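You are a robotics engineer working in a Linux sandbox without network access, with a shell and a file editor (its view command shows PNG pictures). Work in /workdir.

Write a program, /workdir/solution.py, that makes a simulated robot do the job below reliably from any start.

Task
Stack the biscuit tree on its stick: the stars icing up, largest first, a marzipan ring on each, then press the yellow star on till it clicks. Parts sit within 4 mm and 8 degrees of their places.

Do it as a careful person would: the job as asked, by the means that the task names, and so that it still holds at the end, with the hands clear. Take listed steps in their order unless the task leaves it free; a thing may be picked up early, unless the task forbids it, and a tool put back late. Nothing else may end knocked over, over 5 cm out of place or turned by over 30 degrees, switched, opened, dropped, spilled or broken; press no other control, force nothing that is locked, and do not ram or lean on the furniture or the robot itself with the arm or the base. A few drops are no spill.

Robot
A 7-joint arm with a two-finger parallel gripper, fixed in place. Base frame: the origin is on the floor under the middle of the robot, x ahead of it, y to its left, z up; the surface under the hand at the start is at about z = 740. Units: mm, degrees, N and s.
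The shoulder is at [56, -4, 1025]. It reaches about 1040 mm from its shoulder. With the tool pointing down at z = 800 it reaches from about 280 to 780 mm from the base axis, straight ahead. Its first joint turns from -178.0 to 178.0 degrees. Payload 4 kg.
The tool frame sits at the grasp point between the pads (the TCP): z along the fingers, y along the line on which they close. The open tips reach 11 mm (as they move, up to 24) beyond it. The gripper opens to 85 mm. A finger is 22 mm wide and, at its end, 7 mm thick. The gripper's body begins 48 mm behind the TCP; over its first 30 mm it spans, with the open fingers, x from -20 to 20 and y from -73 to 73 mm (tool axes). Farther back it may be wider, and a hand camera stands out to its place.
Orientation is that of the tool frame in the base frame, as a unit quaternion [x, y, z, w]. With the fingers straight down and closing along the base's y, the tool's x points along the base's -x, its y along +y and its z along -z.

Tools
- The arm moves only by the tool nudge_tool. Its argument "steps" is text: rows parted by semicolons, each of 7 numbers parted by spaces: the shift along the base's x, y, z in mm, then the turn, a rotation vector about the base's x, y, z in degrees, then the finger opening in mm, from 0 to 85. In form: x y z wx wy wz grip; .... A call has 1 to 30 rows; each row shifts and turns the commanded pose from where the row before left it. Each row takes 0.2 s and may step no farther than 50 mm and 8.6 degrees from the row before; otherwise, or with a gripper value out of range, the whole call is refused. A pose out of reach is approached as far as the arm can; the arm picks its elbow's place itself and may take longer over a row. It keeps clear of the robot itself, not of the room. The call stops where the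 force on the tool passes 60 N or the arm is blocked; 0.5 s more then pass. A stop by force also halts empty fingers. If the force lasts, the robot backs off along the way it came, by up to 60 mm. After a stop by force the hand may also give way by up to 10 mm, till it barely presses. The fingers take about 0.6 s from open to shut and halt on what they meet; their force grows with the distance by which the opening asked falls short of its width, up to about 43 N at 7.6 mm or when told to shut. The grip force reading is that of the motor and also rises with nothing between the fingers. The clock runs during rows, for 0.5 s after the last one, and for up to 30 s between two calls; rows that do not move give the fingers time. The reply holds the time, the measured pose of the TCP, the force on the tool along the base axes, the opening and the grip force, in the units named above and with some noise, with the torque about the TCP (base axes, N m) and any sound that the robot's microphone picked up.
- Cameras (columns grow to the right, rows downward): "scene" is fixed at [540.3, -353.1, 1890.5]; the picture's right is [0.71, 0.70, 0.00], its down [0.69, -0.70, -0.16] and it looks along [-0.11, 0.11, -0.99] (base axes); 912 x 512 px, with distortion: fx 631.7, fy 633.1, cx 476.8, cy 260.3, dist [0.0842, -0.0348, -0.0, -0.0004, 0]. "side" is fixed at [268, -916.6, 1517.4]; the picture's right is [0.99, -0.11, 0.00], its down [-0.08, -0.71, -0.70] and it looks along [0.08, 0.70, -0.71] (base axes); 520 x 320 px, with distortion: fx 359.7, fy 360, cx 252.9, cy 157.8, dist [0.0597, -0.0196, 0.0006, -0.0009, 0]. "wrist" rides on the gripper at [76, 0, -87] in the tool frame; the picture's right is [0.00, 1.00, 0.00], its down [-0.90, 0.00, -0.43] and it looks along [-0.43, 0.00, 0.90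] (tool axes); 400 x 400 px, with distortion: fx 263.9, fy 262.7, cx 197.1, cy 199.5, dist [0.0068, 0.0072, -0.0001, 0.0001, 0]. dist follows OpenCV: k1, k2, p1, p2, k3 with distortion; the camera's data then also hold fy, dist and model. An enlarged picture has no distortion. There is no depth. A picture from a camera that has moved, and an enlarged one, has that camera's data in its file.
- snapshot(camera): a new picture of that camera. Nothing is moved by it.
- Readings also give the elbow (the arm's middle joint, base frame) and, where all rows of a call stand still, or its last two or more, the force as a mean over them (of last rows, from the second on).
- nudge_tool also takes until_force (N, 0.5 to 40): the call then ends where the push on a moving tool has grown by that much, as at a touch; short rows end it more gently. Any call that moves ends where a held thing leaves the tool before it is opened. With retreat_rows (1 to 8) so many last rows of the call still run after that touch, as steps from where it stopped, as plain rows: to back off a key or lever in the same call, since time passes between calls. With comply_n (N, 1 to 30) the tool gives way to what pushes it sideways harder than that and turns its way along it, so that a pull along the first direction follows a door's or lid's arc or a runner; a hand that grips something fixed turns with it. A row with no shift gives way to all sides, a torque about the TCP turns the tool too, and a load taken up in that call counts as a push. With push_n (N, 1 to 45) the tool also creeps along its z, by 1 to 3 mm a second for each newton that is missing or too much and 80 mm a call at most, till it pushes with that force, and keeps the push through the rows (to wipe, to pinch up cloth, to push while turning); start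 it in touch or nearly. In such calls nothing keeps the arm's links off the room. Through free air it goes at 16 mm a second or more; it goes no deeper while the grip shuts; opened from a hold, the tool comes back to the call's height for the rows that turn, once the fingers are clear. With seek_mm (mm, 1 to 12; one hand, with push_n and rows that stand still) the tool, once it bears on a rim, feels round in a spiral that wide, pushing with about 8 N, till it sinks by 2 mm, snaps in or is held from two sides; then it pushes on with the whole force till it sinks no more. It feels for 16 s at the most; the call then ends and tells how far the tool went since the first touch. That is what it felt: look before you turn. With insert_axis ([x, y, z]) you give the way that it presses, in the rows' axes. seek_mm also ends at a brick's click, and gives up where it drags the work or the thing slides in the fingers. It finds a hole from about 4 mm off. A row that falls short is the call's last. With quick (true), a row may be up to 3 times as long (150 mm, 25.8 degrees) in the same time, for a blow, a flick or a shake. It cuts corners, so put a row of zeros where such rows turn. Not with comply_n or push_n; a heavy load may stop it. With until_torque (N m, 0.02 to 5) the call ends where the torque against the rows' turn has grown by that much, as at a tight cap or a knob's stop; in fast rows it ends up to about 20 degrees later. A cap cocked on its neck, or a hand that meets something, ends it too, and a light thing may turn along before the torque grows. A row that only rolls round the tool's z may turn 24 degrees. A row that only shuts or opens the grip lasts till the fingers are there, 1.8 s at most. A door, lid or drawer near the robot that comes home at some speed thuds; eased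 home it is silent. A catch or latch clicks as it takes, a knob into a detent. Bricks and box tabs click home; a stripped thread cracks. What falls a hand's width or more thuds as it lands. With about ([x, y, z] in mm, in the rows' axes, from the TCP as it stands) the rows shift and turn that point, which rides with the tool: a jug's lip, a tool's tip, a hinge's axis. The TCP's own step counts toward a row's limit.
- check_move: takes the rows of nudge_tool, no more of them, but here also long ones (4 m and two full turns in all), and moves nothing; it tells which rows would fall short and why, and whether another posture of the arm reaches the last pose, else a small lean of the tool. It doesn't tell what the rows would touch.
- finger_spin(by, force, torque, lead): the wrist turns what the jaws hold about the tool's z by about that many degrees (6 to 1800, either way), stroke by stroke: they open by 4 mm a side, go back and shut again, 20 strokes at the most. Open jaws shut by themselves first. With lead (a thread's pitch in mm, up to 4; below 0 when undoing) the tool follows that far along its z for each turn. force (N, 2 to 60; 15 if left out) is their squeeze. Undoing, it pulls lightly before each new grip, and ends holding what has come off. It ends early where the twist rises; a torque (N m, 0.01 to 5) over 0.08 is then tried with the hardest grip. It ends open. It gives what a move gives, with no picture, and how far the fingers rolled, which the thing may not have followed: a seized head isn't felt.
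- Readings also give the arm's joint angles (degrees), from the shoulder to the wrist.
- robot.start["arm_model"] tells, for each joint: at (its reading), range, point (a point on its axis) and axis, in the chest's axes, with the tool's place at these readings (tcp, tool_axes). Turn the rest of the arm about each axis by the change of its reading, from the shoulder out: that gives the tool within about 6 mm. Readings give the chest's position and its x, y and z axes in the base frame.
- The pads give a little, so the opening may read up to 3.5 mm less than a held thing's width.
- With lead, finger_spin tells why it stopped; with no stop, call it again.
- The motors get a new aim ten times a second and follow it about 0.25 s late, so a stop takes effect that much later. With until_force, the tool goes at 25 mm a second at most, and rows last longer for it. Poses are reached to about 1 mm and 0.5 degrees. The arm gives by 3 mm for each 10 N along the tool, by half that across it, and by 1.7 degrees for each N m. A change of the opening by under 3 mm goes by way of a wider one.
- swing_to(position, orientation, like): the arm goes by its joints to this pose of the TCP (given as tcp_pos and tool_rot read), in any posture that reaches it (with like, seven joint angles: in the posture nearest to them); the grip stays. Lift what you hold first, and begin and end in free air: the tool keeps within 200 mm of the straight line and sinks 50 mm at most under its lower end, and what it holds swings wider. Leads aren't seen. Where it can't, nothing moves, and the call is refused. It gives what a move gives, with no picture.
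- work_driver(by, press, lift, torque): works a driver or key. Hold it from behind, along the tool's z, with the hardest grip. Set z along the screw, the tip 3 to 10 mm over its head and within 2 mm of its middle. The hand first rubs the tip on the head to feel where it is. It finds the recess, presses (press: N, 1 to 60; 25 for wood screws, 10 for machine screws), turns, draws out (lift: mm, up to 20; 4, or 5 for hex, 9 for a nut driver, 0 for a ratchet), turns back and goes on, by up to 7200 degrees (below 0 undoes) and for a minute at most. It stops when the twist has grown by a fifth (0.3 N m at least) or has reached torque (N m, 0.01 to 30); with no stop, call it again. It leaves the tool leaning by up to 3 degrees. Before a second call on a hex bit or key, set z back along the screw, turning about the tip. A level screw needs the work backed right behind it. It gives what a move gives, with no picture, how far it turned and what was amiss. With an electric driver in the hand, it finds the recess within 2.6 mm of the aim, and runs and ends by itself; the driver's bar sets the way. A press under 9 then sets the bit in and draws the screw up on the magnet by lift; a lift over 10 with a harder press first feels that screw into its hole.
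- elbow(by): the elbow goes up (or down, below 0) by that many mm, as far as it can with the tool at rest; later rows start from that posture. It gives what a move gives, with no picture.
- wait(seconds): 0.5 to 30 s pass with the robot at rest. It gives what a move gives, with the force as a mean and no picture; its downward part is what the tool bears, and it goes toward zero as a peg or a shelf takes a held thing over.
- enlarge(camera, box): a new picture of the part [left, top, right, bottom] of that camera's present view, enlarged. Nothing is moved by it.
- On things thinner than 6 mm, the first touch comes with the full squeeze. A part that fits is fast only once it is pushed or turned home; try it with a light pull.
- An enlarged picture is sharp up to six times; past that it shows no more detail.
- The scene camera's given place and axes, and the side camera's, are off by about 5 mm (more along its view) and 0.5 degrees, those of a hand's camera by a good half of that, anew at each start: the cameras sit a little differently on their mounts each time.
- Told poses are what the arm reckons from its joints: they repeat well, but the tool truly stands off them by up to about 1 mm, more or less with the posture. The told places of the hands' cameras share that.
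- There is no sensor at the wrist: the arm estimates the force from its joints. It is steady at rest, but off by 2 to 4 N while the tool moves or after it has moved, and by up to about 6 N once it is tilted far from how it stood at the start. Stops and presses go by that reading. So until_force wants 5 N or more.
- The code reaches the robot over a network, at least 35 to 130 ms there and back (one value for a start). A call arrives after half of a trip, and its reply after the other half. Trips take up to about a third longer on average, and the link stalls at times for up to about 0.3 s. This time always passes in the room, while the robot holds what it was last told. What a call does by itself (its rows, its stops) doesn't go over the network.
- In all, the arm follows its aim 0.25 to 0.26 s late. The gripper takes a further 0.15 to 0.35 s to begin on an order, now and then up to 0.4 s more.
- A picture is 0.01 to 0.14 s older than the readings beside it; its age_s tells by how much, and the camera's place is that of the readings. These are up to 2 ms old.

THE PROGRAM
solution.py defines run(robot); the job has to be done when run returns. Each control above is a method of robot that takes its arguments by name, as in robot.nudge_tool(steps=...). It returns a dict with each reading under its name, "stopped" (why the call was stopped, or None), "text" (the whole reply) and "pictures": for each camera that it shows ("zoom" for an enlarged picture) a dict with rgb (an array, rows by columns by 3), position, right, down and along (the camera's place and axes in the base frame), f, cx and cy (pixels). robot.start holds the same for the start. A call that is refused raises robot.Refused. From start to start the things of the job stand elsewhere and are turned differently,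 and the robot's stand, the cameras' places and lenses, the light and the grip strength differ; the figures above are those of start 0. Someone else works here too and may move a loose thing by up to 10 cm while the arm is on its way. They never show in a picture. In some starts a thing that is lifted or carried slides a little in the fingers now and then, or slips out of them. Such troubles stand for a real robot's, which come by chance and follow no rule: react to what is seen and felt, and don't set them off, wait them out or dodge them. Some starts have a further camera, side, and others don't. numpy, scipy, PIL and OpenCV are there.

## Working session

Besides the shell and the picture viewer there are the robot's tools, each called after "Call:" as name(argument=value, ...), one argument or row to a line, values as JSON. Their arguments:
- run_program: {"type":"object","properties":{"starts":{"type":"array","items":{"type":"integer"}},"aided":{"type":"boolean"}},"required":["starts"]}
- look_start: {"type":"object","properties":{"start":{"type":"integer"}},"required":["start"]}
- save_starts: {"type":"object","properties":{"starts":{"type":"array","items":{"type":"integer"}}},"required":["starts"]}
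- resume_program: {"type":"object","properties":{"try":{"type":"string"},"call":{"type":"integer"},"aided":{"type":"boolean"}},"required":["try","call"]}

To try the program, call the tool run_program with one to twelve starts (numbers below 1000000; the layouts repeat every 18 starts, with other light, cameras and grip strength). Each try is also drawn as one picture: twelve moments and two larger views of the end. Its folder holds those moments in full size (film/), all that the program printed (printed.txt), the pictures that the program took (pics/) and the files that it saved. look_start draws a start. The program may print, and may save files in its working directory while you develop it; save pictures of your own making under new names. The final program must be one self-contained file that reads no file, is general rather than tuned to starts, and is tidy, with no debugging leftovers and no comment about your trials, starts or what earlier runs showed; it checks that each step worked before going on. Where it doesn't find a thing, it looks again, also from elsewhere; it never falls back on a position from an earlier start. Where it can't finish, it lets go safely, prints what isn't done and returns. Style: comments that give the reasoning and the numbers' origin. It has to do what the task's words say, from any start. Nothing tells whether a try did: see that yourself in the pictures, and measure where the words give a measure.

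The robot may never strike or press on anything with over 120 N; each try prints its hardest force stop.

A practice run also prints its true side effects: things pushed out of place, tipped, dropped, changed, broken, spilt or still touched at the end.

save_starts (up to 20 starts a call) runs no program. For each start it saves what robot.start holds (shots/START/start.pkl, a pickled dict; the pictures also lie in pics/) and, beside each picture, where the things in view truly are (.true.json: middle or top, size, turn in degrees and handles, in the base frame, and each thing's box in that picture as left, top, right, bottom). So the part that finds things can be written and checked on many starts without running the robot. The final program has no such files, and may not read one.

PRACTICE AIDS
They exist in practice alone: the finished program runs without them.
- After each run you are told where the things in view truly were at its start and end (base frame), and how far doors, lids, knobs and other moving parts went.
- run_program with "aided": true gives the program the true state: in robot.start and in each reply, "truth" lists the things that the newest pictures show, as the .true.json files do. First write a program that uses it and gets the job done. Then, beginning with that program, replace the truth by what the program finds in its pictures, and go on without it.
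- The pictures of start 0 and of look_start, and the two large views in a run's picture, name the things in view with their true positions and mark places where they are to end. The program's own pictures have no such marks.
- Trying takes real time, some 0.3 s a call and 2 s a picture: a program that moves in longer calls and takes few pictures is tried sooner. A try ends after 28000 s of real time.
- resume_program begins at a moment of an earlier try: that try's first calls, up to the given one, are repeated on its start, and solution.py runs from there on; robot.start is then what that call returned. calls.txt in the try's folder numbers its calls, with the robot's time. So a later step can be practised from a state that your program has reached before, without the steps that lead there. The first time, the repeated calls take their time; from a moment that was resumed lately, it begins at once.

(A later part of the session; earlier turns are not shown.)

```bash
cd /workdir && cat src/d_planning.py src/e_hand.py
```

```text
# ---------------------------------------------------------------------------------------------- the arm
# From the arm's model. With its third joint at 0 the elbow is up and the other six follow from the pose.
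SHOULDER = np.array([60.0, 0.0, 1024.8])
UPPER_ARM, FOREARM, HAND = 420.8, 314.3, 309.5
# The joints' ranges, less what keeps the arm off itself and out of its stretched-out postures.
JOINT_LOW = np.array([-165, -6, -1, 15, -125, 10, -171])
JOINT_HIGH = np.array([165, 110, 1, 133, 125, 112, 171])


def joints_for(tool):
    wrist = tool.p - HAND * tool.R[:, 2] - SHOULDER
    span = np.clip(norm(wrist), UPPER_ARM - FOREARM + 1, UPPER_ARM + FOREARM - 0.01)
    elbow = np.degrees(np.arccos((span ** 2 - UPPER_ARM ** 2 - FOREARM ** 2) / (2 * UPPER_ARM * FOREARM)))
    shoulder = angle_between(UP, wrist) - np.degrees(np.arcsin(FOREARM * np.sin(np.radians(elbow)) / span))
    rest = (rz(bearing(wrist)) @ ry(shoulder + elbow)).T @ tool.R
    return np.array([bearing(wrist), shoulder, 0, elbow, -bearing(rest[:, 2]), angle_between(UP, rest[:, 2]),
                     bearing(rest[2])])


def tool_at(q):
    upper = rz(q[0]) @ ry(q[1])
    fore = upper @ ry(q[3])
    R = fore @ rz(-q[4]) @ ry(q[5]) @ rz(180 - q[6])
    return Pose(R, SHOULDER + UPPER_ARM * upper[:, 2] + FOREARM * fore[:, 2] + HAND * R[:, 2])


def strain(*tools):
    """A cost that is 0 for easy postures, 3 at the edge of a joint's range, and endless beyond it."""
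    q = np.array([joints_for(tool) for tool in tools])
    slack = np.delete(np.minimum(q - JOINT_LOW, JOINT_HIGH - q).min(0), 2)
    return np.inf if slack.min() < 0 or np.ptp(q[:, 6]) > 120 else 3 * np.exp(-slack / 8).sum()


def travel(q, other):
    return np.abs(q - other).max() / 180


def leaning(azimuth, lean):
    """The fingers point down and, by the lean, towards the azimuth. A positive lean lowers the camera."""
    return rz(azimuth) @ ry(180 - lean)


def looking_at(point, R, distance, right=0.0, down=0.0):
    """The tool's pose that has a point so far ahead of the camera, and by these shares of that off its axis."""
    return Pose(R, point - R @ (CAMERA_P + distance * CAMERA_R @ [right, down, 1]))


def arm_pieces(tool, elbow, opening=FULL_OPEN):
    """The whole arm, roughly: links of 55 mm radius, and the hand."""
    joints = [SHOULDER - 280 * UP, SHOULDER, np.array(elbow), tool([0, 0, -HAND])]
    links = [np.vstack([ball(a, 55), ball(b, 55)]) for a, b in zip(joints, joints[1:])]
    return links + [tool(piece) for piece in finger_pieces(opening) + body_pieces()]


def filled(piece, spacing):
    """The corners of a convex piece, and points about so far apart along all lines between them."""
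    points = np.vstack([np.linspace(a, b, int(norm(b - a) / spacing) + 2) for a, b in combinations(piece, 2)])
    return np.vstack([piece, points[np.unique(np.round(points / spacing), axis=0, return_index=True)[1]]])


@lru_cache(None)
def hand_solids(opening):
    """Each piece of the hand as points in the tool frame, with the gap that it is to keep to what lies under it."""
    pads, fingers = pad_pieces(opening), finger_pieces(opening)[2:]
    return [(filled(piece, spacing), gap) for pieces, spacing, gap in ((pads, 6, 0), (fingers, 10, 3), (body_pieces(), 18, 8))
            for piece in pieces]


def hand_points(opening):
    solids = hand_solids(round(opening))
    return np.vstack([points for points, _ in solids]), np.concatenate([[gap] * len(points) for points, gap in solids])


# ---------------------------------------------------------------------------------------------- the room
class Room:
    """What is known to be on the counter. Nothing overhangs, so it is a height for every place."""

    def __init__(self):
        self.tip = None                          # the stick's
        self.boards, self.things, self.clutter = [], [], np.zeros((0, 3))
        self.stacked = 0

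    def stand(self):
        return self.tip - STICK_TOP * UP

    def bare(self):
        """How much of the stick is still free."""
        return STICK_TOP - BASE_HEIGHT - sum(part.height for part in TREE[:min(self.stacked, len(TREE) - 1)])

    def seat(self, part):
        """Where the middle of the next part is to be."""
        return self.tip + UP * (part.height / 2 - (STICK_TOP - TOPPER_SEAT if part == TOPPER else self.bare()))

    def posts(self, without):
        """Upright cylinders as x, y, radius and top. Clutter is taken to be as tall as a candle."""
        posts = [[*self.tip[:2], BASE_RADIUS, COUNTER + BASE_HEIGHT], [*self.tip[:2], 2 * STICK_RADIUS, self.tip[2]]]
        top = COUNTER + BASE_HEIGHT
        for part in TREE[:self.stacked]:
            top += part.height
            posts.append([*self.tip[:2], part.size / 2, top])
        posts += [[*thing.p[:2], thing.part.size / 2, thing.top] for thing in self.things
                  if thing is not without and thing.strength > 0.55]
        return np.array(posts + [[*p[:2], 18, COUNTER + 100] for p in self.clutter])

    def overlaps(self, points, margins, without=None, tree=True):
        """For each margin, how far the points are under the top of anything that is within it sideways."""
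        posts = self.posts(without)[0 if tree else 2 + self.stacked:]
        middle = points[:, :2].mean(0)
        posts = posts[norm(posts[:, :2] - middle) - posts[:, 2] < norm(points[:, :2] - middle).max() + max(margins)]
        gaps = np.c_[norm(points[:, None, :2] - posts[:, :2]) - posts[:, 2], off_boards(self.boards, points)]
        under = np.r_[posts[:, 3], COUNTER + BOARD[2]] - points[:, 2:]
        return np.array([under[gaps < margin].max(initial=COUNTER - points[:, 2].min()) for margin in margins])

    def risk(self, tool, opening, without=None, tree=True):
        """A cost for coming near to anything: over 30 where the hand may touch, 0 with 20 mm to spare."""
        local, gap = hand_points(opening)
        points = tool(local) - gap[:, None] * UP
        points = points[points[:, 2] < max(self.tip[2], points[:, 2].min()) + 1]
        return ramp(self.overlaps(points, (-4, 0, 2.5, 5, 10, 20), without, tree), 0.3, 3) @ [60, 40, 20, 4, 1.5, 0.5]

    def route(self, start, goal, opening, held=np.zeros((0, 3))):
        """Poses from start to goal. The joints turn evenly, and the hand rises to pass everything by 30 mm."""
        q, to = joints_for(start), joints_for(goal)
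        count = 4 + int(max(norm(goal.p - start.p) / 20, np.abs(to - q).max() / 5))
        path = [start] + [tool_at(q + (to - q) * share) for share in np.linspace(0, 1, count)[1:-1]] + [goal]
        points = np.vstack([hand_points(opening)[0], held])
        lift = np.array([max(0, self.overlaps(tool(points), [30])[0] + 14) for tool in path])
        lift = (lift - 12 * np.maximum(np.abs(np.subtract.outer(range(count), range(count))) - 1, 0)).max(1)
        return [tool.moved(rise * UP) for tool, rise in zip(path, lift)] + [goal]

    def hide_before(self, view, thing):
        """Blank out of a slanting view what stands between the camera and a thing."""
        for x, y, radius, top in self.posts(thing):
            post = lathe([(radius, thing.p[2] - thing.part.height / 2), (radius, top)], 12) + [x, y, 0]
            apart = [x, y] - thing.p[:2]
            if top > thing.p[2] and norm(apart) > radius + 8 and view.depth(post).min() > 10 \
                    and unit(apart) @ unit((view.camera.p - thing.p)[:2]) > 0.5:
                view.hide([post])
        for board in self.boards:
            nearer = thing.p + unit(view.camera.p - thing.p)
            if thing.part.size / 4 < off_boards([board], nearer) < off_boards([board], thing.p) \
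                    and (thing.part.kind != "star" or thing.top < COUNTER + BOARD[2]):
                view.hide([board(block(*np.outer(BOARD[:2] / 2 + 1.5, (1, -1)), 0, BOARD[2]))])

    def follow_stand(self, view):
        """The stand is loose too. Returns whether a wide picture shows that it has been moved."""
        grid = level_grid(self.stand() + BASE_HEIGHT * UP, 180, 4)
        beyond = norm((grid - self.tip)[..., :2]) > BASE_RADIUS + 6
        if top_down(view, view.colour("red"), grid)[beyond].sum() * 16 < 200:
            return False
        found = fit(view, BASE_SHAPE, Pose(p=self.stand()), spread([60, 60, 0.5], 0.1), 110, slack=8)
        shift = (found.pose.p - self.stand()) * [1, 1, 0]
        shown = view.shows(view.project(found.pose(BASE_SHAPE[0][1][0]))).mean()
        if found.match * shown < 0.35 or norm(shift) < 10:
            return False
        self.tip = self.tip + shift
        return True

    def free_places(self, near):
        """Places on the counter or a board, among the parts and within easy reach, the roomiest first."""
        grid = level_grid(self.stand(), 300, 20).reshape(-1, 3)
        posts, edge = self.posts(None), off_boards(self.boards, grid)
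        room = np.minimum((norm(grid[:, None, :2] - posts[:, :2]) - posts[:, 2]).min(1), np.abs(edge))
        # Only what lies between the stand and the boards is sure to be counter.
        known = np.vstack([self.stand() + lathe([(160, 0)], 8)]
                          + [board(block(*np.outer(BOARD[:2] / 2, (1, -1)), 0)) for board in self.boards])
        score = np.minimum(np.minimum(room, -off_outline(known[:, :2], grid[:, :2])), 110)
        score -= np.abs(norm(grid[:, :2]) - 580) / 6 + norm(grid - near) / 20
        return (grid + np.outer(edge < 0, BOARD[2] * UP))[np.argsort(-score)]

    def note(self, view):
        """Bring the list of things up to date with a wide picture."""
        self.follow_stand(view)
        for seen in sightings(view, self.boards):
            tree = view.project(self.tip - np.linspace(0, STICK_TOP, 20)[:, None] * UP)
            if self.stacked and norm(tree - view.project(seen.p))[int(self.bare() / 10):].min() < 32 * view.scale(self.tip):
                continue
            same = [thing for thing in self.things
                    if thing.part.kind == seen.part.kind and norm(thing.p[:2] - seen.p[:2]) < 10 + seen.part.size / 2]
            if not same:
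                self.things.append(seen)
                continue
            thing = min(same, key=lambda thing: norm(thing.p - seen.p))
            if not thing.checked or norm(thing.p[:2] - seen.p[:2]) > 12:
                thing.part, thing.p, thing.top, thing.checked = seen.part, seen.p, seen.top, False
                thing.strength = max(thing.strength, seen.strength)
        self.things = [thing for thing in self.things if not is_gone(view, thing)]


def is_gone(view, thing):
    """Whether a picture shows a thing's place from above, with next to nothing of its colour there."""
    grid = level_grid(thing.p, 20, 2)
    uv = view.project(grid)
    if not view.shows(uv).all() or unit(view.camera.p - thing.p)[2] < 0.75:
        return False
    return sample(view.colour(shape_of(thing.part)[0][0]), uv).sum() * 4 < 60


# ---------------------------------------------------------------------------------------------- grasps
Grasp = namedtuple("Grasp", "hold width cost")   # hold: the tool's pose in the part's frame
FINGER_ROOM = 11.0                               # the fingers come and go so much wider than the part


def grasp_at(corner, azimuth, lean, width, cost):
    """The grasp that has the pads' lowest corners on either side of this point of the part."""
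    R = leaning(azimuth, lean)
    return Grasp(Pose(R, np.array(corner) - R @ [np.sign(lean) * PAD_HALF, 0, tip_reach(width)]), width, cost)


def star_grasps(size):
    notch, tip = star_flank(size)
    shoulder = rz(30)[:2, :2] @ tip
    flare = 30 + bearing(tip - notch)
    for lean in (-55, -45, -30, -15, 15, 20, 25, 30, 35, 40, 45, 55, 65, 75):
        # Over two neighbouring points, turned so that one pad lies flat on a flank: that keeps a large star level.
        # The pads cover both points' shoulders, and stay back from the next points, which stand square to them.
        slope = np.radians(lean % 90)
        front = min(2 * PAD_HALF * np.cos(slope), 9 / np.tan(slope))
        best = np.interp(lean % 90, [25, 45, 65], [2, -3, -9])
        back = max(best, front + 0.12 * size + 6.5 - shoulder[0])
        for azimuth in (31.5 + flare, 28.5 - flare):
            corner = rz(30) @ [-shoulder[0], 0, -4] - rz(azimuth)[:, 0] * back
            yield grasp_at(corner, azimuth, lean, 2 * shoulder[1] * np.cos(np.radians(flare)),
                           min(abs(lean - 20) / 8, 3) + (back - best) / 2 + (size < 70))
        # A small star fits between the fingers from point to point, and so hangs by its middle.
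        if size + FINGER_ROOM < FULL_OPEN:
            yield grasp_at([0, (lean % 90 - 45) / 8, -4], 90, lean, size, abs(lean - 25) / 25)


def ring_grasps():
    for lean in (-90, -75, -60, -50, -30, 10, 20, 30, 34, 38, 42, 46, 60, 75):
        ahead = np.sign(lean) * np.interp(abs(lean), [10, 38, 60, 90], [-5, 0, -0.5, 8])
        yield grasp_at([ahead, 0, -4.8], 0, lean, RING_SIZE, abs(lean - 28) / 25)
    # Pads that stay back from the middle hold less of the ring, but reach one that stands on its rim.
    yield grasp_at([-5, 0, -7], 0, 46, RING_SIZE, 5)


def topper_grasps():
    """By its faces, above the socket, or else from one side point to the other."""
    for lean in (-40, -20, 0, 15, 25, 40):
        corner = [np.interp(lean, [-40, -15, 0, 15, 40], [3, 9, 0, -9, -3]), 0, -6]
        yield grasp_at(corner, 0, lean, TOPPER_PLATE, abs(lean - 15) / 25)
    for lean in (-75, -60, -45, -20, 0, 20, 45, 60):
        R = leaning(90, lean)
        yield Grasp(Pose(R, 7.3 * UP - R @ [0, 0, tip_reach(TOPPER_SIZE) - 7]), TOPPER_SIZE, 6)


@lru_cache(None)
def grasps_of(part):
    """The ways to hold a part, and the turns that map the part onto itself."""
    if part.kind == "star":
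        return list(star_grasps(part.size)), [rz(60 * i) for i in range(6)]
    if part == RING:
        return list(ring_grasps()), [rx(flip) @ rz(yaw) for flip in (0, 180) for yaw in range(0, 360, 6)]
    return list(topper_grasps()), [rz(0), rz(180)]


def stick_room(hold, width, length):
    """The gap between the hand and a stick that reaches so far up through the held part's middle."""
    gaps = [50.0]
    for points, _ in hand_solids(round(width)):
        points = hold(points).astype(np.float32)
        beside = points[points[:, 2] < length + 4, :2]
        if len(beside):
            gaps.append(-cv2.pointPolygonTest(cv2.convexHull(beside), (0, 0), True))
    return min(gaps) - STICK_RADIUS


def can_seat(room, part, hold, width):
    """Whether a part that is held like this can go down the stick, to within 5 mm of its seat."""
    if part.kind == "star" and unit(hold(CAMERA_P))[2] < 0.1:
        return False                             # seen edge-on, a star can't be measured in the fingers
    return (part == TOPPER or stick_room(hold, width, room.bare() - part.height / 2) > 3) \
        and overhang(part, hold, width) < 5


def overhang(part, hold, width):
    """How far the fingers reach below a part that they hold level."""
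    return max(0.0, -part.height / 2 - hold(np.vstack(pad_pieces(width)))[:, 2].min())


def placings(room, hold, width, low, high):
    """The ways to lower a part from high to low: (cost, yaw, joint angles at the top)."""
    options = []
    for yaw in range(0, 360, 15):
        tools = [Pose(rz(yaw), p) @ hold for p in (low, high)]
        cost = strain(*tools)
        if cost < np.inf:
            cost += room.risk(tools[0], min(width + FINGER_ROOM, FULL_OPEN), tree=norm((low - room.tip)[:2]) > 20)
            options.append((cost, yaw, joints_for(tools[1])))
    return [option for option in options if option[0] < 20]


def approach(tool):
    """The way from a grasp straight up, as far as the pads allow without rubbing."""
    return unit(UP - tool.R[:, 1] * tool.R[2, 1])


def plan_grasp(room, thing, pose):
    """The best Grasp for a part that lies in this pose, and the pose turned to suit it; None without any."""
    part, options = thing.part, []
    grasps, symmetries = grasps_of(part)
    for grasp in grasps:
        ways = placings(room, grasp.hold, grasp.width, room.seat(part), room.tip + 50 * UP)
        # A hold that won't do for the stick still serves to lay the part where it is easier to take.
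        detour = 0 if ways and can_seat(room, part, grasp.hold, grasp.width) else 25
        if part != TOPPER and not detour:
            detour = max(0, 7 - stick_room(grasp.hold, grasp.width, room.bare()))
        for symmetry in symmetries:
            turned = pose @ Pose(symmetry)
            tool = turned @ grasp.hold
            if tool.R[2, 2] < -0.55:
                q = joints_for(tool)
                onward = min((cost + travel(q, to) for cost, _, to in ways), default=0)
                cost = grasp.cost + detour + onward + strain(tool, tool.moved(110 * UP)) + 4 * abs(tool.R[2, 1])
                options.append((cost, grasp, turned))
    best, least = None, 70
    for cost, grasp, turned in sorted(options, key=lambda option: option[0]):
        if cost >= least:
            break
        cost += room.risk(turned @ grasp.hold, grasp.width + FINGER_ROOM, thing)
        if cost < least:
            best, least = (grasp._replace(cost=cost), turned), cost
    return best


# ---------------------------------------------------------------------------------------------- the hand
class Mishap(Exception):
    """A step that didn't work, but may on another try."""


class Hand:
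    """Moves and pictures. Rows are steps from the commanded pose, so that pose is kept here as the aim."""

    def __init__(self, robot):
        self.robot, self.reading = robot, robot.start
        self.aim, self.opening = self.measured(), FULL_OPEN
        self.mount, self.cast = Pose(CAMERA_R, CAMERA_P), (0, 0)
        self.lens = robot.start["pictures"]["wrist"]

    def measured(self):
        return Pose(Rotation.from_quat(self.reading["tool_rot"]).as_matrix(), self.reading["tcp_pos"])

    def follow(self, path, **options):
        """Go through the poses, one a row. Returns whether the arm got to the end."""
        for first in range(0, len(path), 30):
            poses = [self.aim] + path[first:first + 30]
            rows = [[*(b.p - a.p), *turn_of(b.R @ a.R.T), self.opening] for a, b in zip(poses, poses[1:])]
            steps = ";".join(" ".join(f"{value:.3f}" for value in row) for row in rows)
            self.reading = self.robot.nudge_tool(steps=steps, **options)
            if self.reading["stopped"] or "out of reach" in self.reading["text"]:
                self.aim = self.measured()
                return False
            self.aim = poses[-1]
        return True

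    def through(self, poses, step=24.0, **options):
        """Go in straight lines through the poses, by at most step mm and 7 degrees a row."""
        path = []
        for a, b in zip([self.aim] + poses, poses):
            shift, turning = b.p - a.p, turn_of(b.R @ a.R.T)
            count = int(np.ceil(max(norm(shift) / step, norm(turning) / 7) - 1e-3))
            path += [Pose(turn(turning * k / count) @ a.R, a.p + shift * k / count) for k in range(1, count + 1)]
        return self.follow(path, **options)

    def move(self, *poses, **options):
        if not self.through(list(poses), **options):
            raise Mishap(f"a move was cut short ({self.reading['stopped'] or 'out of reach'})")

    def swing(self, goal):
        self.reading = self.robot.swing_to(position=goal.p.tolist(), like=joints_for(goal).tolist(),
                                           orientation=Rotation.from_matrix(goal.R).as_quat().tolist())
        self.aim = self.measured() if self.reading["stopped"] else goal
        if self.reading["stopped"]:
            raise Mishap(f"a swing was cut short ({self.reading['stopped']})")

    def grip(self, opening):
        self.opening = float(np.clip(opening, 0, FULL_OPEN))
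        self.follow([self.aim] * 3)

    def holds(self):
        """Fingers that press on something stay wider than they were told to, with their motor under load."""
        return self.reading["grasp_force"] > 1.2 and self.reading["grip_width"] > max(self.opening + 0.3, 5)

    def look(self, points=None):
        """A view from the hand camera: the whole picture, or enlarged around these points."""
        if points is None:
            picture = self.robot.snapshot(camera="wrist")["pictures"]["wrist"]
        else:
            box = View(self.lens, self.aim @ self.mount).box(points)
            picture = self.robot.enlarge(camera="wrist", box=box)["pictures"]["zoom"]
        # The camera's told place gives the tool's pose with more digits than the readings do.
        tool = told_camera(picture) @ Pose(CAMERA_R, CAMERA_P).inv()
        view = View(picture, tool @ self.mount, self.cast)
        view.tool = tool
        view.hide([tool(piece) for piece in finger_pieces(self.reading["grip_width"])])
        return view
```

```bash
cd /workdir && cat src/f_job.py
```

```text
# ---------------------------------------------------------------------------------------------- the job
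# How far short of a part's width the fingers are told to close, and the squeeze that is wanted: marzipan
# keeps a dent from 7 N on, a biscuit cracks in a hard grip, and the yellow star must not slide when pressed.
SQUEEZE = {"ring": (2.1, 4.2), "star": (5.0, 15.0), "topper": (TOPPER_PLATE, None)}
SWING_HEIGHT = COUNTER + STICK_TOP + 80         # a swing may sink by 50 mm, and the fingertips hang 24 mm lower

# The hand's heading (from outward) and lean, the tip's distance, and how far right and down it is in the picture.
CALIBRATION_VIEWS = ((-50, 25, 300, 0, 0), (-50, 30, 160, 0, 0), (-100, 15, 160, 0.5, -0.2), (-100, 15, 160, -0.5, -0.2),
                     (180, 10, 160, 0, -0.5), (100, 15, 160, 0.5, -0.2), (100, 15, 160, -0.5, -0.2),
                     (50, 30, 160, 0, 0), (50, 0, 300, 0, 0))


class Job:
    def __init__(self, robot):
        self.robot, self.hand, self.room = robot, Hand(robot), Room()
        self.scene_shift, self.scene_cast = np.zeros(3), (0, 0)
        self.marked = np.zeros(3)                # where the stick's tip was when the scene camera last saw it
        self.hold = None                         # the tool's pose in the frame of the part that it carries
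        self.clicked = False

    # ------------------------------------------------------------------ getting about
    def rise(self):
        """Go up clear of the stick, drawing in where the arm would be too short for that."""
        goal = self.hand.aim.moved(UP * max(0, SWING_HEIGHT - self.hand.aim.p[2]))
        while joints_for(goal)[3] < JOINT_LOW[3]:
            goal = goal.moved(-10 * unit((goal.p - SHOULDER) * [1, 1, 0]))
        self.hand.through([goal], step=40)

    def swing(self, goals):
        """Swing to the first of these poses that the arm finds a way to."""
        self.rise()
        for goal in goals:
            try:
                return self.hand.swing(goal)
            except self.robot.Refused:
                continue
        raise Mishap("the arm finds no way there")

    def go(self, goal, part=None):
        """Take the hand, and the part in it, over everything to a pose."""
        held = self.hold.inv()(lathe([(part.size / 2, -part.height / 2), (0, -part.height / 2)], 12)) if part else np.zeros((0, 3))
        self.hand.move(*self.room.route(self.hand.aim, goal, self.hand.reading["grip_width"], held))

    def look_down_at(self, point, turned=0):
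        """Bring the camera over a place, as steeply as the arm allows; turned asks for another side."""
        now, options = joints_for(self.hand.aim), []
        outward = unit((point - SHOULDER) * [1, 1, 0])
        for slant in (0, 10, -10, 20, 30):
            for azimuth in range(0, 360, 20):
                R = turn(np.cross(outward, UP) * slant) @ leaning(azimuth, -25.5)
                goal = looking_at(point, R, 0)
                goal = looking_at(point, R, (SWING_HEIGHT - goal.p[2]) / np.cos(np.radians(slant)))
                wanted = np.r_[now[:6], wrap(turned) if turned else now[6] / 2]
                options.append((strain(goal) + abs(slant) / 8 + travel(joints_for(goal), wanted), goal))
        self.swing([goal for cost, goal in sorted(options, key=lambda option: option[0])[:12] if cost < np.inf])

    # ------------------------------------------------------------------ surveying
    def overview(self, around=None):
        """The scene camera's picture, or its part around a point enlarged, less what the arm hides."""
        picture = self.robot.start["pictures"]["scene"]
        wide = View(picture, told_camera(picture).moved(self.scene_shift))
        if around is None:
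            picture = self.robot.snapshot(camera="scene")["pictures"]["scene"]
        else:
            picture = self.robot.enlarge(camera="scene", box=wide.box(ball(around, 62)))["pictures"]["zoom"]
        view = View(picture, wide.camera, self.scene_cast)
        view.hide(arm_pieces(self.hand.measured(), self.hand.reading["elbow"], self.hand.reading["grip_width"]))
        return view

    def mark_tip(self):
        """Shift the scene camera's place so that it sees the stick's tip just where that is known to be."""
        found, _ = find_tip(self.overview(self.room.tip), self.room.tip, spread([4, 4, 0.1], 0.1), 60)
        if found and found.match > 0.7 and norm(found.pose.p - self.room.tip) < 6:
            self.scene_shift = self.scene_shift + (self.room.tip - found.pose.p) * [1, 1, 0]
            self.marked = self.room.tip

    def park(self, around):
        """Put the arm where it hides least of the counter around a place from the scene camera."""
        picture, options = self.robot.start["pictures"]["scene"], []
        view = View(picture, told_camera(picture))
        grid = level_grid(around, 480, 20).reshape(-1, 3)
        uv = view.project(grid[(norm(grid - around) < 480) & (grid[:, :2] @ unit(around[:2]) > 250)])
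        for side in range(-75, 76, 25):
            heading = bearing(around) + side
            goal = Pose(leaning(heading + 180, 0), rz(heading) @ [400, 0, SWING_HEIGHT + 40])
            q = joints_for(goal)
            elbow = SHOULDER + UPPER_ARM * (rz(q[0]) @ ry(q[1]))[:, 2]
            options.append((view.lookup(view.paint(arm_pieces(goal, elbow)), uv).mean() + abs(side) / 3000, goal))
        self.swing([goal for _, goal in sorted(options, key=lambda option: option[0])])

    def find_stand(self):
        """Where the stand roughly is: from the scene camera, else from the hand camera on a sweep."""
        for heading in (None, 0, -45, 45, -90, 90):
            if heading is not None:
                self.look_down_at(rz(heading) @ [560, 0, COUNTER])
            for look in (self.overview, self.hand.look):
                stand = find_stand(look())
                if stand is not None:
                    return stand
        raise Mishap("the stand is nowhere to be seen")

    def calibrate(self, stand):
        """Find the hand camera's true mount, and the stick's tip, from views of that tip from all round."""
        hand, nominal = self.hand, Pose(CAMERA_R, CAMERA_P)
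        rough, stick, sights = stand + STICK_TOP * UP, stick_shape(45), []
        self.room.tip = rough

        def misses(x):
            # The mount is off by about 3 mm and 0.3 degrees. Anew in each view, the arm is off by 0.4 mm
            # and the outline is swollen by half a pixel.
            mount, each = nominal @ Pose(turn(x[3:6]), x[:3]), x[9:].reshape(-1, 4)
            errors = [x[:3] / 3, x[3:6] / 0.35, x[6:9] / [15, 15, 1], (each / [0.4, 0.4, 0.4, 0.5]).ravel()]
            for (view, edges), own in zip(sights, each):
                uv = view.project(stick[0][1][0] + rough + x[6:9] + own[:3], view.tool @ mount)
                errors.append((off_outline(uv, edges) - own[3]) * np.sqrt(30 / len(edges)))
            return np.concatenate(errors)

        outward = bearing(stand - SHOULDER)
        for side, lean, *place in CALIBRATION_VIEWS:
            goals = [looking_at(self.room.tip, leaning(outward + side, lean - less), *place) for less in (0, 10, 20)]
            goal = min(goals, key=lambda goal: strain(goal) > 2)
            if strain(goal) == np.inf:
                continue
            self.go(goal)
            view = hand.look(ball(self.room.tip - 8 * UP, 28))
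            found, edges = find_tip(view, self.room.tip, spread(5, 0.4), 45)
            if found:
                sights.append((view, edges))
                x = least_squares(misses, np.zeros(9 + 4 * len(sights)), loss="soft_l1", f_scale=2).x
                hand.mount, self.room.tip = nominal @ Pose(turn(x[3:6]), x[:3]), rough + x[6:9]
        if len(sights) < 5:
            raise Mishap("the stick's tip can't be made out")

    def survey(self):
        self.park(self.room.stand())
        self.take_stock(self.overview())

    def take_stock(self, view):
        for board in find_boards(view, self.room.stand()):
            if all(norm(board.p - known.p) > 15 for known in self.room.boards):
                self.room.boards = [known for known in self.room.boards if norm(board.p - known.p) > 150] + [board]
        self.room.note(view)
        self.room.clutter = find_clutter(view, self.room.stand())

    def prepare(self):
        stand = self.find_stand()
        self.look_down_at(stand)
        view = self.hand.look()
        self.hand.cast = np.add(self.hand.cast, view.grey_cast(stand))
        close = find_stand(view)
        self.calibrate(stand if close is None else close)
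        # The scene camera's error is taken out where it can be seen: at the stand.
        self.park(self.room.stand())
        view = self.overview()
        seen = find_stand(view)
        shift = np.zeros(3) if seen is None else (self.room.stand() - seen) * [1, 1, 0]
        if norm(shift) > 40:
            raise Mishap("the stand was moved while it was measured")
        self.scene_cast, self.scene_shift = view.grey_cast(self.room.stand()), shift
        self.mark_tip()
        self.take_stock(self.overview())

    def inspect(self, thing):
        """Look at a thing from above. Returns its Fit, or None if it isn't there or isn't what it seemed."""
        room = self.room
        self.look_down_at(thing.p, 100 * thing.failures)
        view = self.hand.look()
        room.boards = [fit_board(view, board, 6)[0] for board in room.boards]
        room.note(view)
        if thing not in room.things:
            return None
        view = self.hand.look(ball(thing.p, thing.part.size / 2 + 24))
        result = measure(view, thing, room.boards)
        if result is None:
            thing.failures += 1
            return None
        thing.part, found = result
        thing.checked, thing.strength = True, 1.0
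        pose, cov = self.settled(thing.part, found, view)
        thing.p, thing.top = pose.p, 2 * pose.p[2] - lowest(thing.part, pose)
        return Fit(pose, cov, found.match)

    def likeliest(self, part):
        """The known thing that is most likely this part and has given least trouble."""
        def doubt(thing):
            if thing.part.kind != part.kind or thing.checked and thing.part != part:
                return np.inf
            return (abs(thing.part.size - part.size) / 11 + thing.failures / (1 + thing.checked) + 2 * (1 - thing.strength)
                    + 0.7 * thing.awkward + norm(thing.p - self.room.tip) / 1000)
        thing = min(self.room.things, key=doubt, default=None)
        return thing, doubt(thing) if thing else np.inf

    def find(self, part):
        """The part as (Thing, Fit). Where it isn't known, survey anew, then sweep the counter with the hand camera."""
        outward = bearing(self.room.tip)
        sweep = [rz(outward + side) @ [radius, 0, COUNTER]
                 for radius, sides in ((450, (-60, -20, 20, 60)), (780, (50, 25, 0, -25, -50))) for side in sides]
        for patience, place in enumerate([None] + sweep + [None]):
            for _ in range(12):
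                thing, doubt = self.likeliest(part)
                if doubt > 2 + patience / 2:
                    break
                found = self.inspect(thing)
                if found and thing.part == part:
                    return thing, found
            if place is None:
                self.survey()
            else:
                self.look_down_at(place)
                self.room.note(self.hand.look())
        raise Mishap("it is nowhere to be seen")

    # ------------------------------------------------------------------ taking a part
    def settled(self, part, found, view):
        """A picture tells distance worst. So slide a part along the line of sight till it rests on something."""
        pose, cov = found.pose, found.cov + spread([2, 2, 1.5], 2)
        axis = pose.R[:, 2] * np.sign(pose.R[2, 2])
        if angle_between(axis, UP) < 4:
            pose, cov = Pose(tipping(axis, UP) @ pose.R, pose.p), spread([2.5, 2.5, 0.5], [1, 1, 4])
        for floor in self.room.stand()[2] + np.array([0, BOARD[2]]):
            if abs(lowest(part, pose) - floor) < 7:
                return resting(view, part, pose.R, pose.p, floor), cov
        return pose, cov + spread([0, 0, 6], 0)

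    def squeeze(self, part, width):
        short, wanted = SQUEEZE[part.kind]
        self.hand.grip(width + 2)                # so that the pads don't meet the part at full speed
        self.hand.grip(width - short)
        for _ in range(2):
            force = self.hand.reading["grasp_force"]
            if wanted and not 0.7 < force / wanted < 1.35:
                self.hand.grip(self.hand.opening - np.clip((wanted - force) / 4, -2, 2))       # about 4 N for each mm
        if not self.hand.holds() or abs(self.hand.reading["grip_width"] + 1 - width) > 4.5:
            raise Mishap("the fingers didn't close on it properly")

    def reach_for(self, thing, found):
        """Plan a grasp, go over it and measure the part again from there. Returns the Grasp and the part's pose."""
        hand, part = self.hand, thing.part
        pose, cov, _ = found
        for _ in range(3):
            plan = plan_grasp(self.room, thing, pose)
            if part == RING and not thing.awkward and (plan is None or plan[0].cost > 20):
                thing.awkward = True             # it gets easier as its neighbours go and the tree grows
                return None
            if plan is None:
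                raise Mishap("the hand has no room to take it")
            grasp, pose = plan
            planned = pose @ grasp.hold
            hand.opening = FULL_OPEN             # wide open, the fingers are out of the camera's way
            # As near as is safe, but high enough not to see a star edge-on.
            height = next((height for height in (45, 75) if part.kind != "star"
                           or abs(unit(planned(CAMERA_P) + height * UP - pose.p) @ pose.R[:, 2]) > 0.35), 105)
            self.go(planned.moved(110 * UP))
            hand.move(planned.moved(height * UP))
            view = hand.look(ball(pose.p, part.size / 2 + 14))
            self.room.hide_before(view, thing)
            found = best_of(fit(view, shape_of(part), pose, cov, search) for search in (0, 10))
            if found.match < 0.5:
                raise Mishap("it is no longer where it was")
            pose = self.settled(part, found, view)[0]
            change = planned.inv() @ pose @ grasp.hold
            if norm(change.p) < 5 and norm(turn_of(change.R)) < 4:
                return grasp, pose
        raise Mishap("it doesn't lie still")

    def take(self, thing, grasp, pose):
        hand, tool = self.hand, pose @ grasp.hold
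        hand.grip(grasp.width + FINGER_ROOM)
        tool = tool.moved(UP * max(0, self.room.stand()[2] + 0.8 - tool(np.vstack(pad_pieces(grasp.width)))[:, 2].min()))
        hand.move(tool.moved(25 * approach(tool)), tool, step=12, until_force=8)
        self.squeeze(thing.part, grasp.width)
        self.hold = pose.inv() @ tool
        self.room.things.remove(thing)
        hand.move(tool.moved(6 * approach(tool)), tool.moved(45 * UP), step=10)

    # ------------------------------------------------------------------ putting it on
    def sight(self, part):
        """Measure anew how the part sits in the fingers. Returns the picture, which also shows the stick's tip."""
        hand = self.hand
        if not hand.holds():
            raise Mishap("it slipped out of the fingers")
        middle = (hand.aim @ self.hold.inv()).p
        near = [ball(self.room.tip - 8 * UP, 14)] if norm(self.room.tip - middle) < 80 else []
        view = hand.look(np.vstack([ball(middle, part.size / 2 + 8)] + near))
        guess = view.tool @ self.hold.inv()
        # The pads centre a part and square it; it can only slide along them and swing between them.
        best = fit(view, shape_of(part), guess, spread([1.0, 1.0, 1.0], [1.5, 3, 1.5], view.tool.R), 0, slack=3.5)
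        for swing in (0, -15, 15, -30, 30, -50, 50, -75, 75):
            if best.match > 0.7:
                break
            swung = view.tool @ Pose(ry(swing), (np.eye(3) - ry(swing)) @ [5, 0, 15]) @ self.hold.inv()
            found = fit(view, shape_of(part), swung, spread([6, 1.5, 6], [3, 12, 3], view.tool.R), 12)
            best = found if found.match > best.match + 0.05 else best
        if best.match < 0.45:
            raise Mishap("it can't be made out in the fingers")
        self.hold = best.pose.inv() @ view.tool
        view.hide([best.pose(piece) for piece in shape_of(part)[-1][1]])
        return view

    def level_hold(self, p):
        """The tool's pose that has the held part level, with its middle at p and its heading as it is."""
        R = self.hand.aim.R @ self.hold.R.T
        return Pose(tipping(R[:, 2], UP) @ R, p) @ self.hold

    def carry(self, part, low, high):
        """Bring the part level to high, turned so that the arm can lower it from there to low."""
        now = joints_for(self.hand.aim)
        ways = placings(self.room, self.hold, self.hand.reading["grip_width"], low, high)
        if not ways:
            raise Mishap("the arm can't put it there the way it is held")
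        _, yaw, _ = min(ways, key=lambda way: way[0] + travel(now, way[2]))
        self.go(Pose(rz(yaw), high) @ self.hold, part)

    def over_tip(self, part):
        """Hold the part over the stick, high enough to see both. Returns where its middle is as it meets the tip."""
        hand, room = self.hand, self.room
        room.follow_stand(self.overview())
        if part in LARGE_STARS:
            self.mark_tip()
        for _ in range(5):
            self.check_hold(part)
            hover = room.tip + UP * (part.height / 2 + 0.35 * part.size + 6)
            self.carry(part, room.seat(part), hover)
            view = self.sight(part)
            # Measured in one picture, the part and the tip share the errors of the camera and the arm.
            found, _ = find_tip(view, room.tip, spread(0.8, 0.1), min(40, room.bare()))
            tip = found.pose.p if found and norm(found.pose.p - room.tip) < 1.5 else self.find_tip_anew(view)
            if norm(turn_of(self.level_hold(hover).R @ hand.aim.R.T)) < 8 and norm((tip - hover)[:2]) < 4:
                return tip + UP * part.height / 2
        raise Mishap("it doesn't keep still over the stick")

    def find_tip_anew(self, view):
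        """The tip isn't seen where it was. It counts as moved only where a picture clearly shows so."""
        room = self.room
        found, _ = find_tip(view, room.tip, spread([10, 10, 0.3], 0.1), min(40, room.bare()))
        if found and found.match > 0.85:
            room.tip = np.r_[found.pose.p[:2], room.tip[2]]
        elif not room.follow_stand(self.hand.look()):
            room.follow_stand(self.overview())
        return room.tip

    def check_hold(self, part):
        if not can_seat(self.room, part, self.hold, self.hand.reading["grip_width"]):
            raise Mishap("it is held so that it can't go down the stick")

    def aim_from_above(self, part, seen, aim):
        """What the hand camera judges worst, the distance of a held star, the scene camera sees to 0.3 mm."""
        if part not in LARGE_STARS or norm(self.marked - self.room.tip) > 5:
            return aim
        view = self.overview(seen.p)
        found = fit(view, shape_of(part), seen, spread([3, 3, 0.2], 0.5), 0, slack=3)
        shown = view.shows(view.project(seen(lathe([(part.size / 3, 0)])))).mean()
        better = (self.marked + seen.p - found.pose.p)[:2]
        return better if found.match > 0.65 and shown > 0.35 and norm(better - aim) < 3.5 else aim

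    def lower(self, part, end):
        """Take the part down the stick till its middle is near the height end. Returns where the stick's axis is.

        The hole has 0.8 mm of play, about what the arm wanders, so the part may catch on the tip. It then gives
        in the fingers long before the arm feels it: hence short stages, each checked with the camera."""
        hand, start = self.hand, self.over_tip(part)
        hand.move(self.level_hold(start + 10 * UP), self.level_hold(start + 3 * UP), step=9)
        seen = self.sight(part).tool @ self.hold.inv()
        axis, lead = self.aim_from_above(part, seen, start[:2]), np.zeros(2)
        away = unit((seen.p - hand.aim(CAMERA_P))[:2])
        searches = iter((0, 0, -1, 2, -3, 4))    # after two misses the aim goes nearer and farther by turns
        goal, stride = start[2] - 4.5, 3
        while True:
            self.check_hold(part)
            off = seen.p[:2] - axis
            if seen.p[2] > start[2] - 7:
                lead = np.clip(lead - 0.6 * off, -1, 1)                  # steer against what the arm lags
            else:
                axis = axis + unit(off) * max(0, norm(off) - 0.7)        # a threaded part shows where the stick is
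            before = self.hold
            free = hand.through([self.level_hold([*(axis + lead), goal])], step=5, until_force=7)
            seen = self.sight(part).tool @ self.hold.inv()
            if free and (before @ self.hold.inv()).p[2] < 0.7:
                stride = min(2 * stride, 20) if part in LARGE_STARS else 3 * stride
            else:
                stride, search = 3, next(searches, None)
                if search is None:
                    raise Mishap("it doesn't go down the stick")
                axis = axis + search * away * (seen.p[2] > start[2] - 7)
            goal = seen.p[2] - stride
            if goal < end:
                return axis + lead

    def thread(self, part):
        seat = self.room.seat(part)[2] + 1
        axis = self.lower(part, seat + 4)
        seat += overhang(part, self.hold, self.hand.reading["grip_width"])
        self.hand.through([self.level_hold([*axis, seat])], step=5, until_force=7)
        self.let_go()

    def press_on(self):
        hand, seat = self.hand, self.room.seat(TOPPER)[2]
        home = self.level_hold([*self.lower(TOPPER, seat + 1), seat])
        # The arm gives, so each millimetre that it is sent too deep adds 1.5 to 3 N.
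        for depth in (0, 4, 8, 12):
            hand.through([home.moved(-depth * UP)], step=3)
            self.clicked = "snap" in hand.reading["text"] or "click" in hand.reading["text"]
            if self.clicked:
                hand.through([home.moved(-5 * UP)], step=3)
                hand.through([Pose(home.R, [*home.p[:2], hand.measured().p[2]])], step=3)
                return self.let_go()
        raise Mishap("it didn't click")

    def let_go(self):
        self.hand.grip(self.hand.reading["grip_width"] + FINGER_ROOM)
        self.hold = None
        self.hand.through([self.hand.aim.moved(30 * approach(self.hand.aim))], step=10)

    def sees_seated(self, part):
        """Whether the camera, from where it is, sees the part on its seat: within 4 mm and 8 degrees, right way up."""
        seat = self.room.seat(part)
        view = self.hand.look(ball(seat, part.size / 2 + 12))
        if part != TOPPER:
            view.hide([self.room.tip + stick_shape(self.room.bare() - part.height)[0][1][0] * [1.3, 1.3, 1]])
        yaws = {"ring": [0], "star": range(0, 60, 10), "topper": range(0, 180, 20)}[part.kind]
        best = best_of(fit(view, shape_of(part), Pose(rz(yaw), seat), spread([1.5, 1.5, 2], [2, 2, 10]), 0) for yaw in yaws)
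        return best.match > 0.55 and norm(best.pose.p - seat) < 4 and angle_between(best.pose.R[:, 2], UP) < 8

    def is_seated(self, part):
        """Look at the part's seat from up to two sides, measuring first where the stick now stands."""
        hand, room, tried = self.hand, self.room, []
        hand.opening = FULL_OPEN
        for _ in range(2):
            room.follow_stand(self.overview())
            goals = {side: looking_at((room.seat(part) + room.tip) / 2, leaning(side, 20), 200 + room.bare() / 2)
                     for side in range(0, 360, 20) if all(abs(wrap(side - other)) > 70 for other in tried)}
            tried.append(min(goals, key=lambda side: strain(goals[side]) + room.risk(goals[side], FULL_OPEN)
                             + travel(joints_for(hand.aim), joints_for(goals[side]))))
            self.go(goals[tried[-1]])
            if part != TOPPER:
                tip, _ = find_tip(hand.look(ball(room.tip, 32)), room.tip, spread([8, 8, 0.3], 0.1),
                                  min(40, room.bare() - part.height))
                room.tip = np.r_[tip.pose.p[:2], room.tip[2]] if tip else room.tip
            if self.sees_seated(part):
                return True
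        return False

    # ------------------------------------------------------------------ when something goes wrong
    def set_down(self, part):
        """Lay the held part on a free place, as nearly level as the hand can bring it."""
        hand, room, width = self.hand, self.room, self.hand.reading["grip_width"]
        middle = (hand.aim @ self.hold.inv()).p
        if norm((middle - room.tip)[:2]) < part.size / 2:
            hand.move(hand.aim.moved(UP * max(0, room.tip[2] + part.height + 15 - middle[2])), step=8)
        steeper = unit(np.cross(self.hold.R[:, 2], -UP))
        for tilt in range(0, 70, 10):
            R = turn(steeper * tilt)
            hold = Pose(R) @ self.hold
            height = 0.5 - min(lowest(part, Pose(R)), hold(np.vstack(pad_pieces(width)))[:, 2].min())
            for place in room.free_places(middle)[:40:8]:
                low = place + height * UP
                ways = placings(room, hold, width, low, low + 50 * UP)
                if ways:
                    _, yaw, _ = min(ways, key=lambda way: way[0] + travel(joints_for(hand.aim), way[2]))
                    tool = Pose(rz(yaw), low) @ hold
                    self.go(tool.moved(50 * UP), part)
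                    hand.through([tool], until_force=7)
                    room.things.append(Thing(part, low, low[2] + height, 1.0))
                    room.things[-1].awkward = True
                    return self.let_go()
        raise Mishap("there is no place to lay it down")

    def free_hand(self, part):
        """Get the hand empty and clear of things. Returns whether a part that it carried is unaccounted for."""
        for _ in range(3):
            if self.hold is None or not self.hand.holds():
                break
            try:
                self.set_down(part)
                return False
            except Mishap as mishap:
                print(f"laying it down: {mishap}")
        lost = self.hold is not None
        self.let_go()
        return lost

    # ------------------------------------------------------------------ the whole
    def add(self, part):
        """One try at putting the next part on. Returns whether it is seen to be on."""
        thing, found = self.find(part)
        try:
            plan = self.reach_for(thing, found)
            if plan is None:
                return False
            self.take(thing, *plan)
            self.press_on() if part == TOPPER else self.thread(part)
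            if self.sees_seated(part):
                return True
        except Mishap as mishap:
            print(f"{name_of(self.room.stacked)}: {mishap}")
            thing.failures += 1
            if not self.free_hand(part):
                return False
        # A part that left the fingers over the stick has slid to its seat. Otherwise it lies somewhere new.
        if self.is_seated(part) and (part != TOPPER or self.clicked):
            return True
        self.survey()
        return False

    def build(self):
        for tries_left in (2, 1, 0):
            try:
                self.prepare()
                break
            except Mishap:
                if not tries_left:
                    raise
        for part in TREE:
            if not any(self.add(part) for _ in range(12)):
                raise Mishap("every try failed")
            self.room.stacked += 1


def name_of(index):
    part = TREE[index]
    return {"star": f"the {part.size:.0f} mm star", "ring": f"ring {index // 2 + 1}", "topper": "the yellow star"}[part.kind]


def run(robot):
    job = Job(robot)
    try:
        job.build()
        print("The tree is stacked, and the yellow star has clicked on.")
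    except (Mishap, robot.Refused) as reason:
        job.free_hand(TREE[job.room.stacked])
        print(f"Not on the tree: {', '.join(map(name_of, range(job.room.stacked, len(TREE))))}. Stopped because {reason}.")
    job.rise()
```

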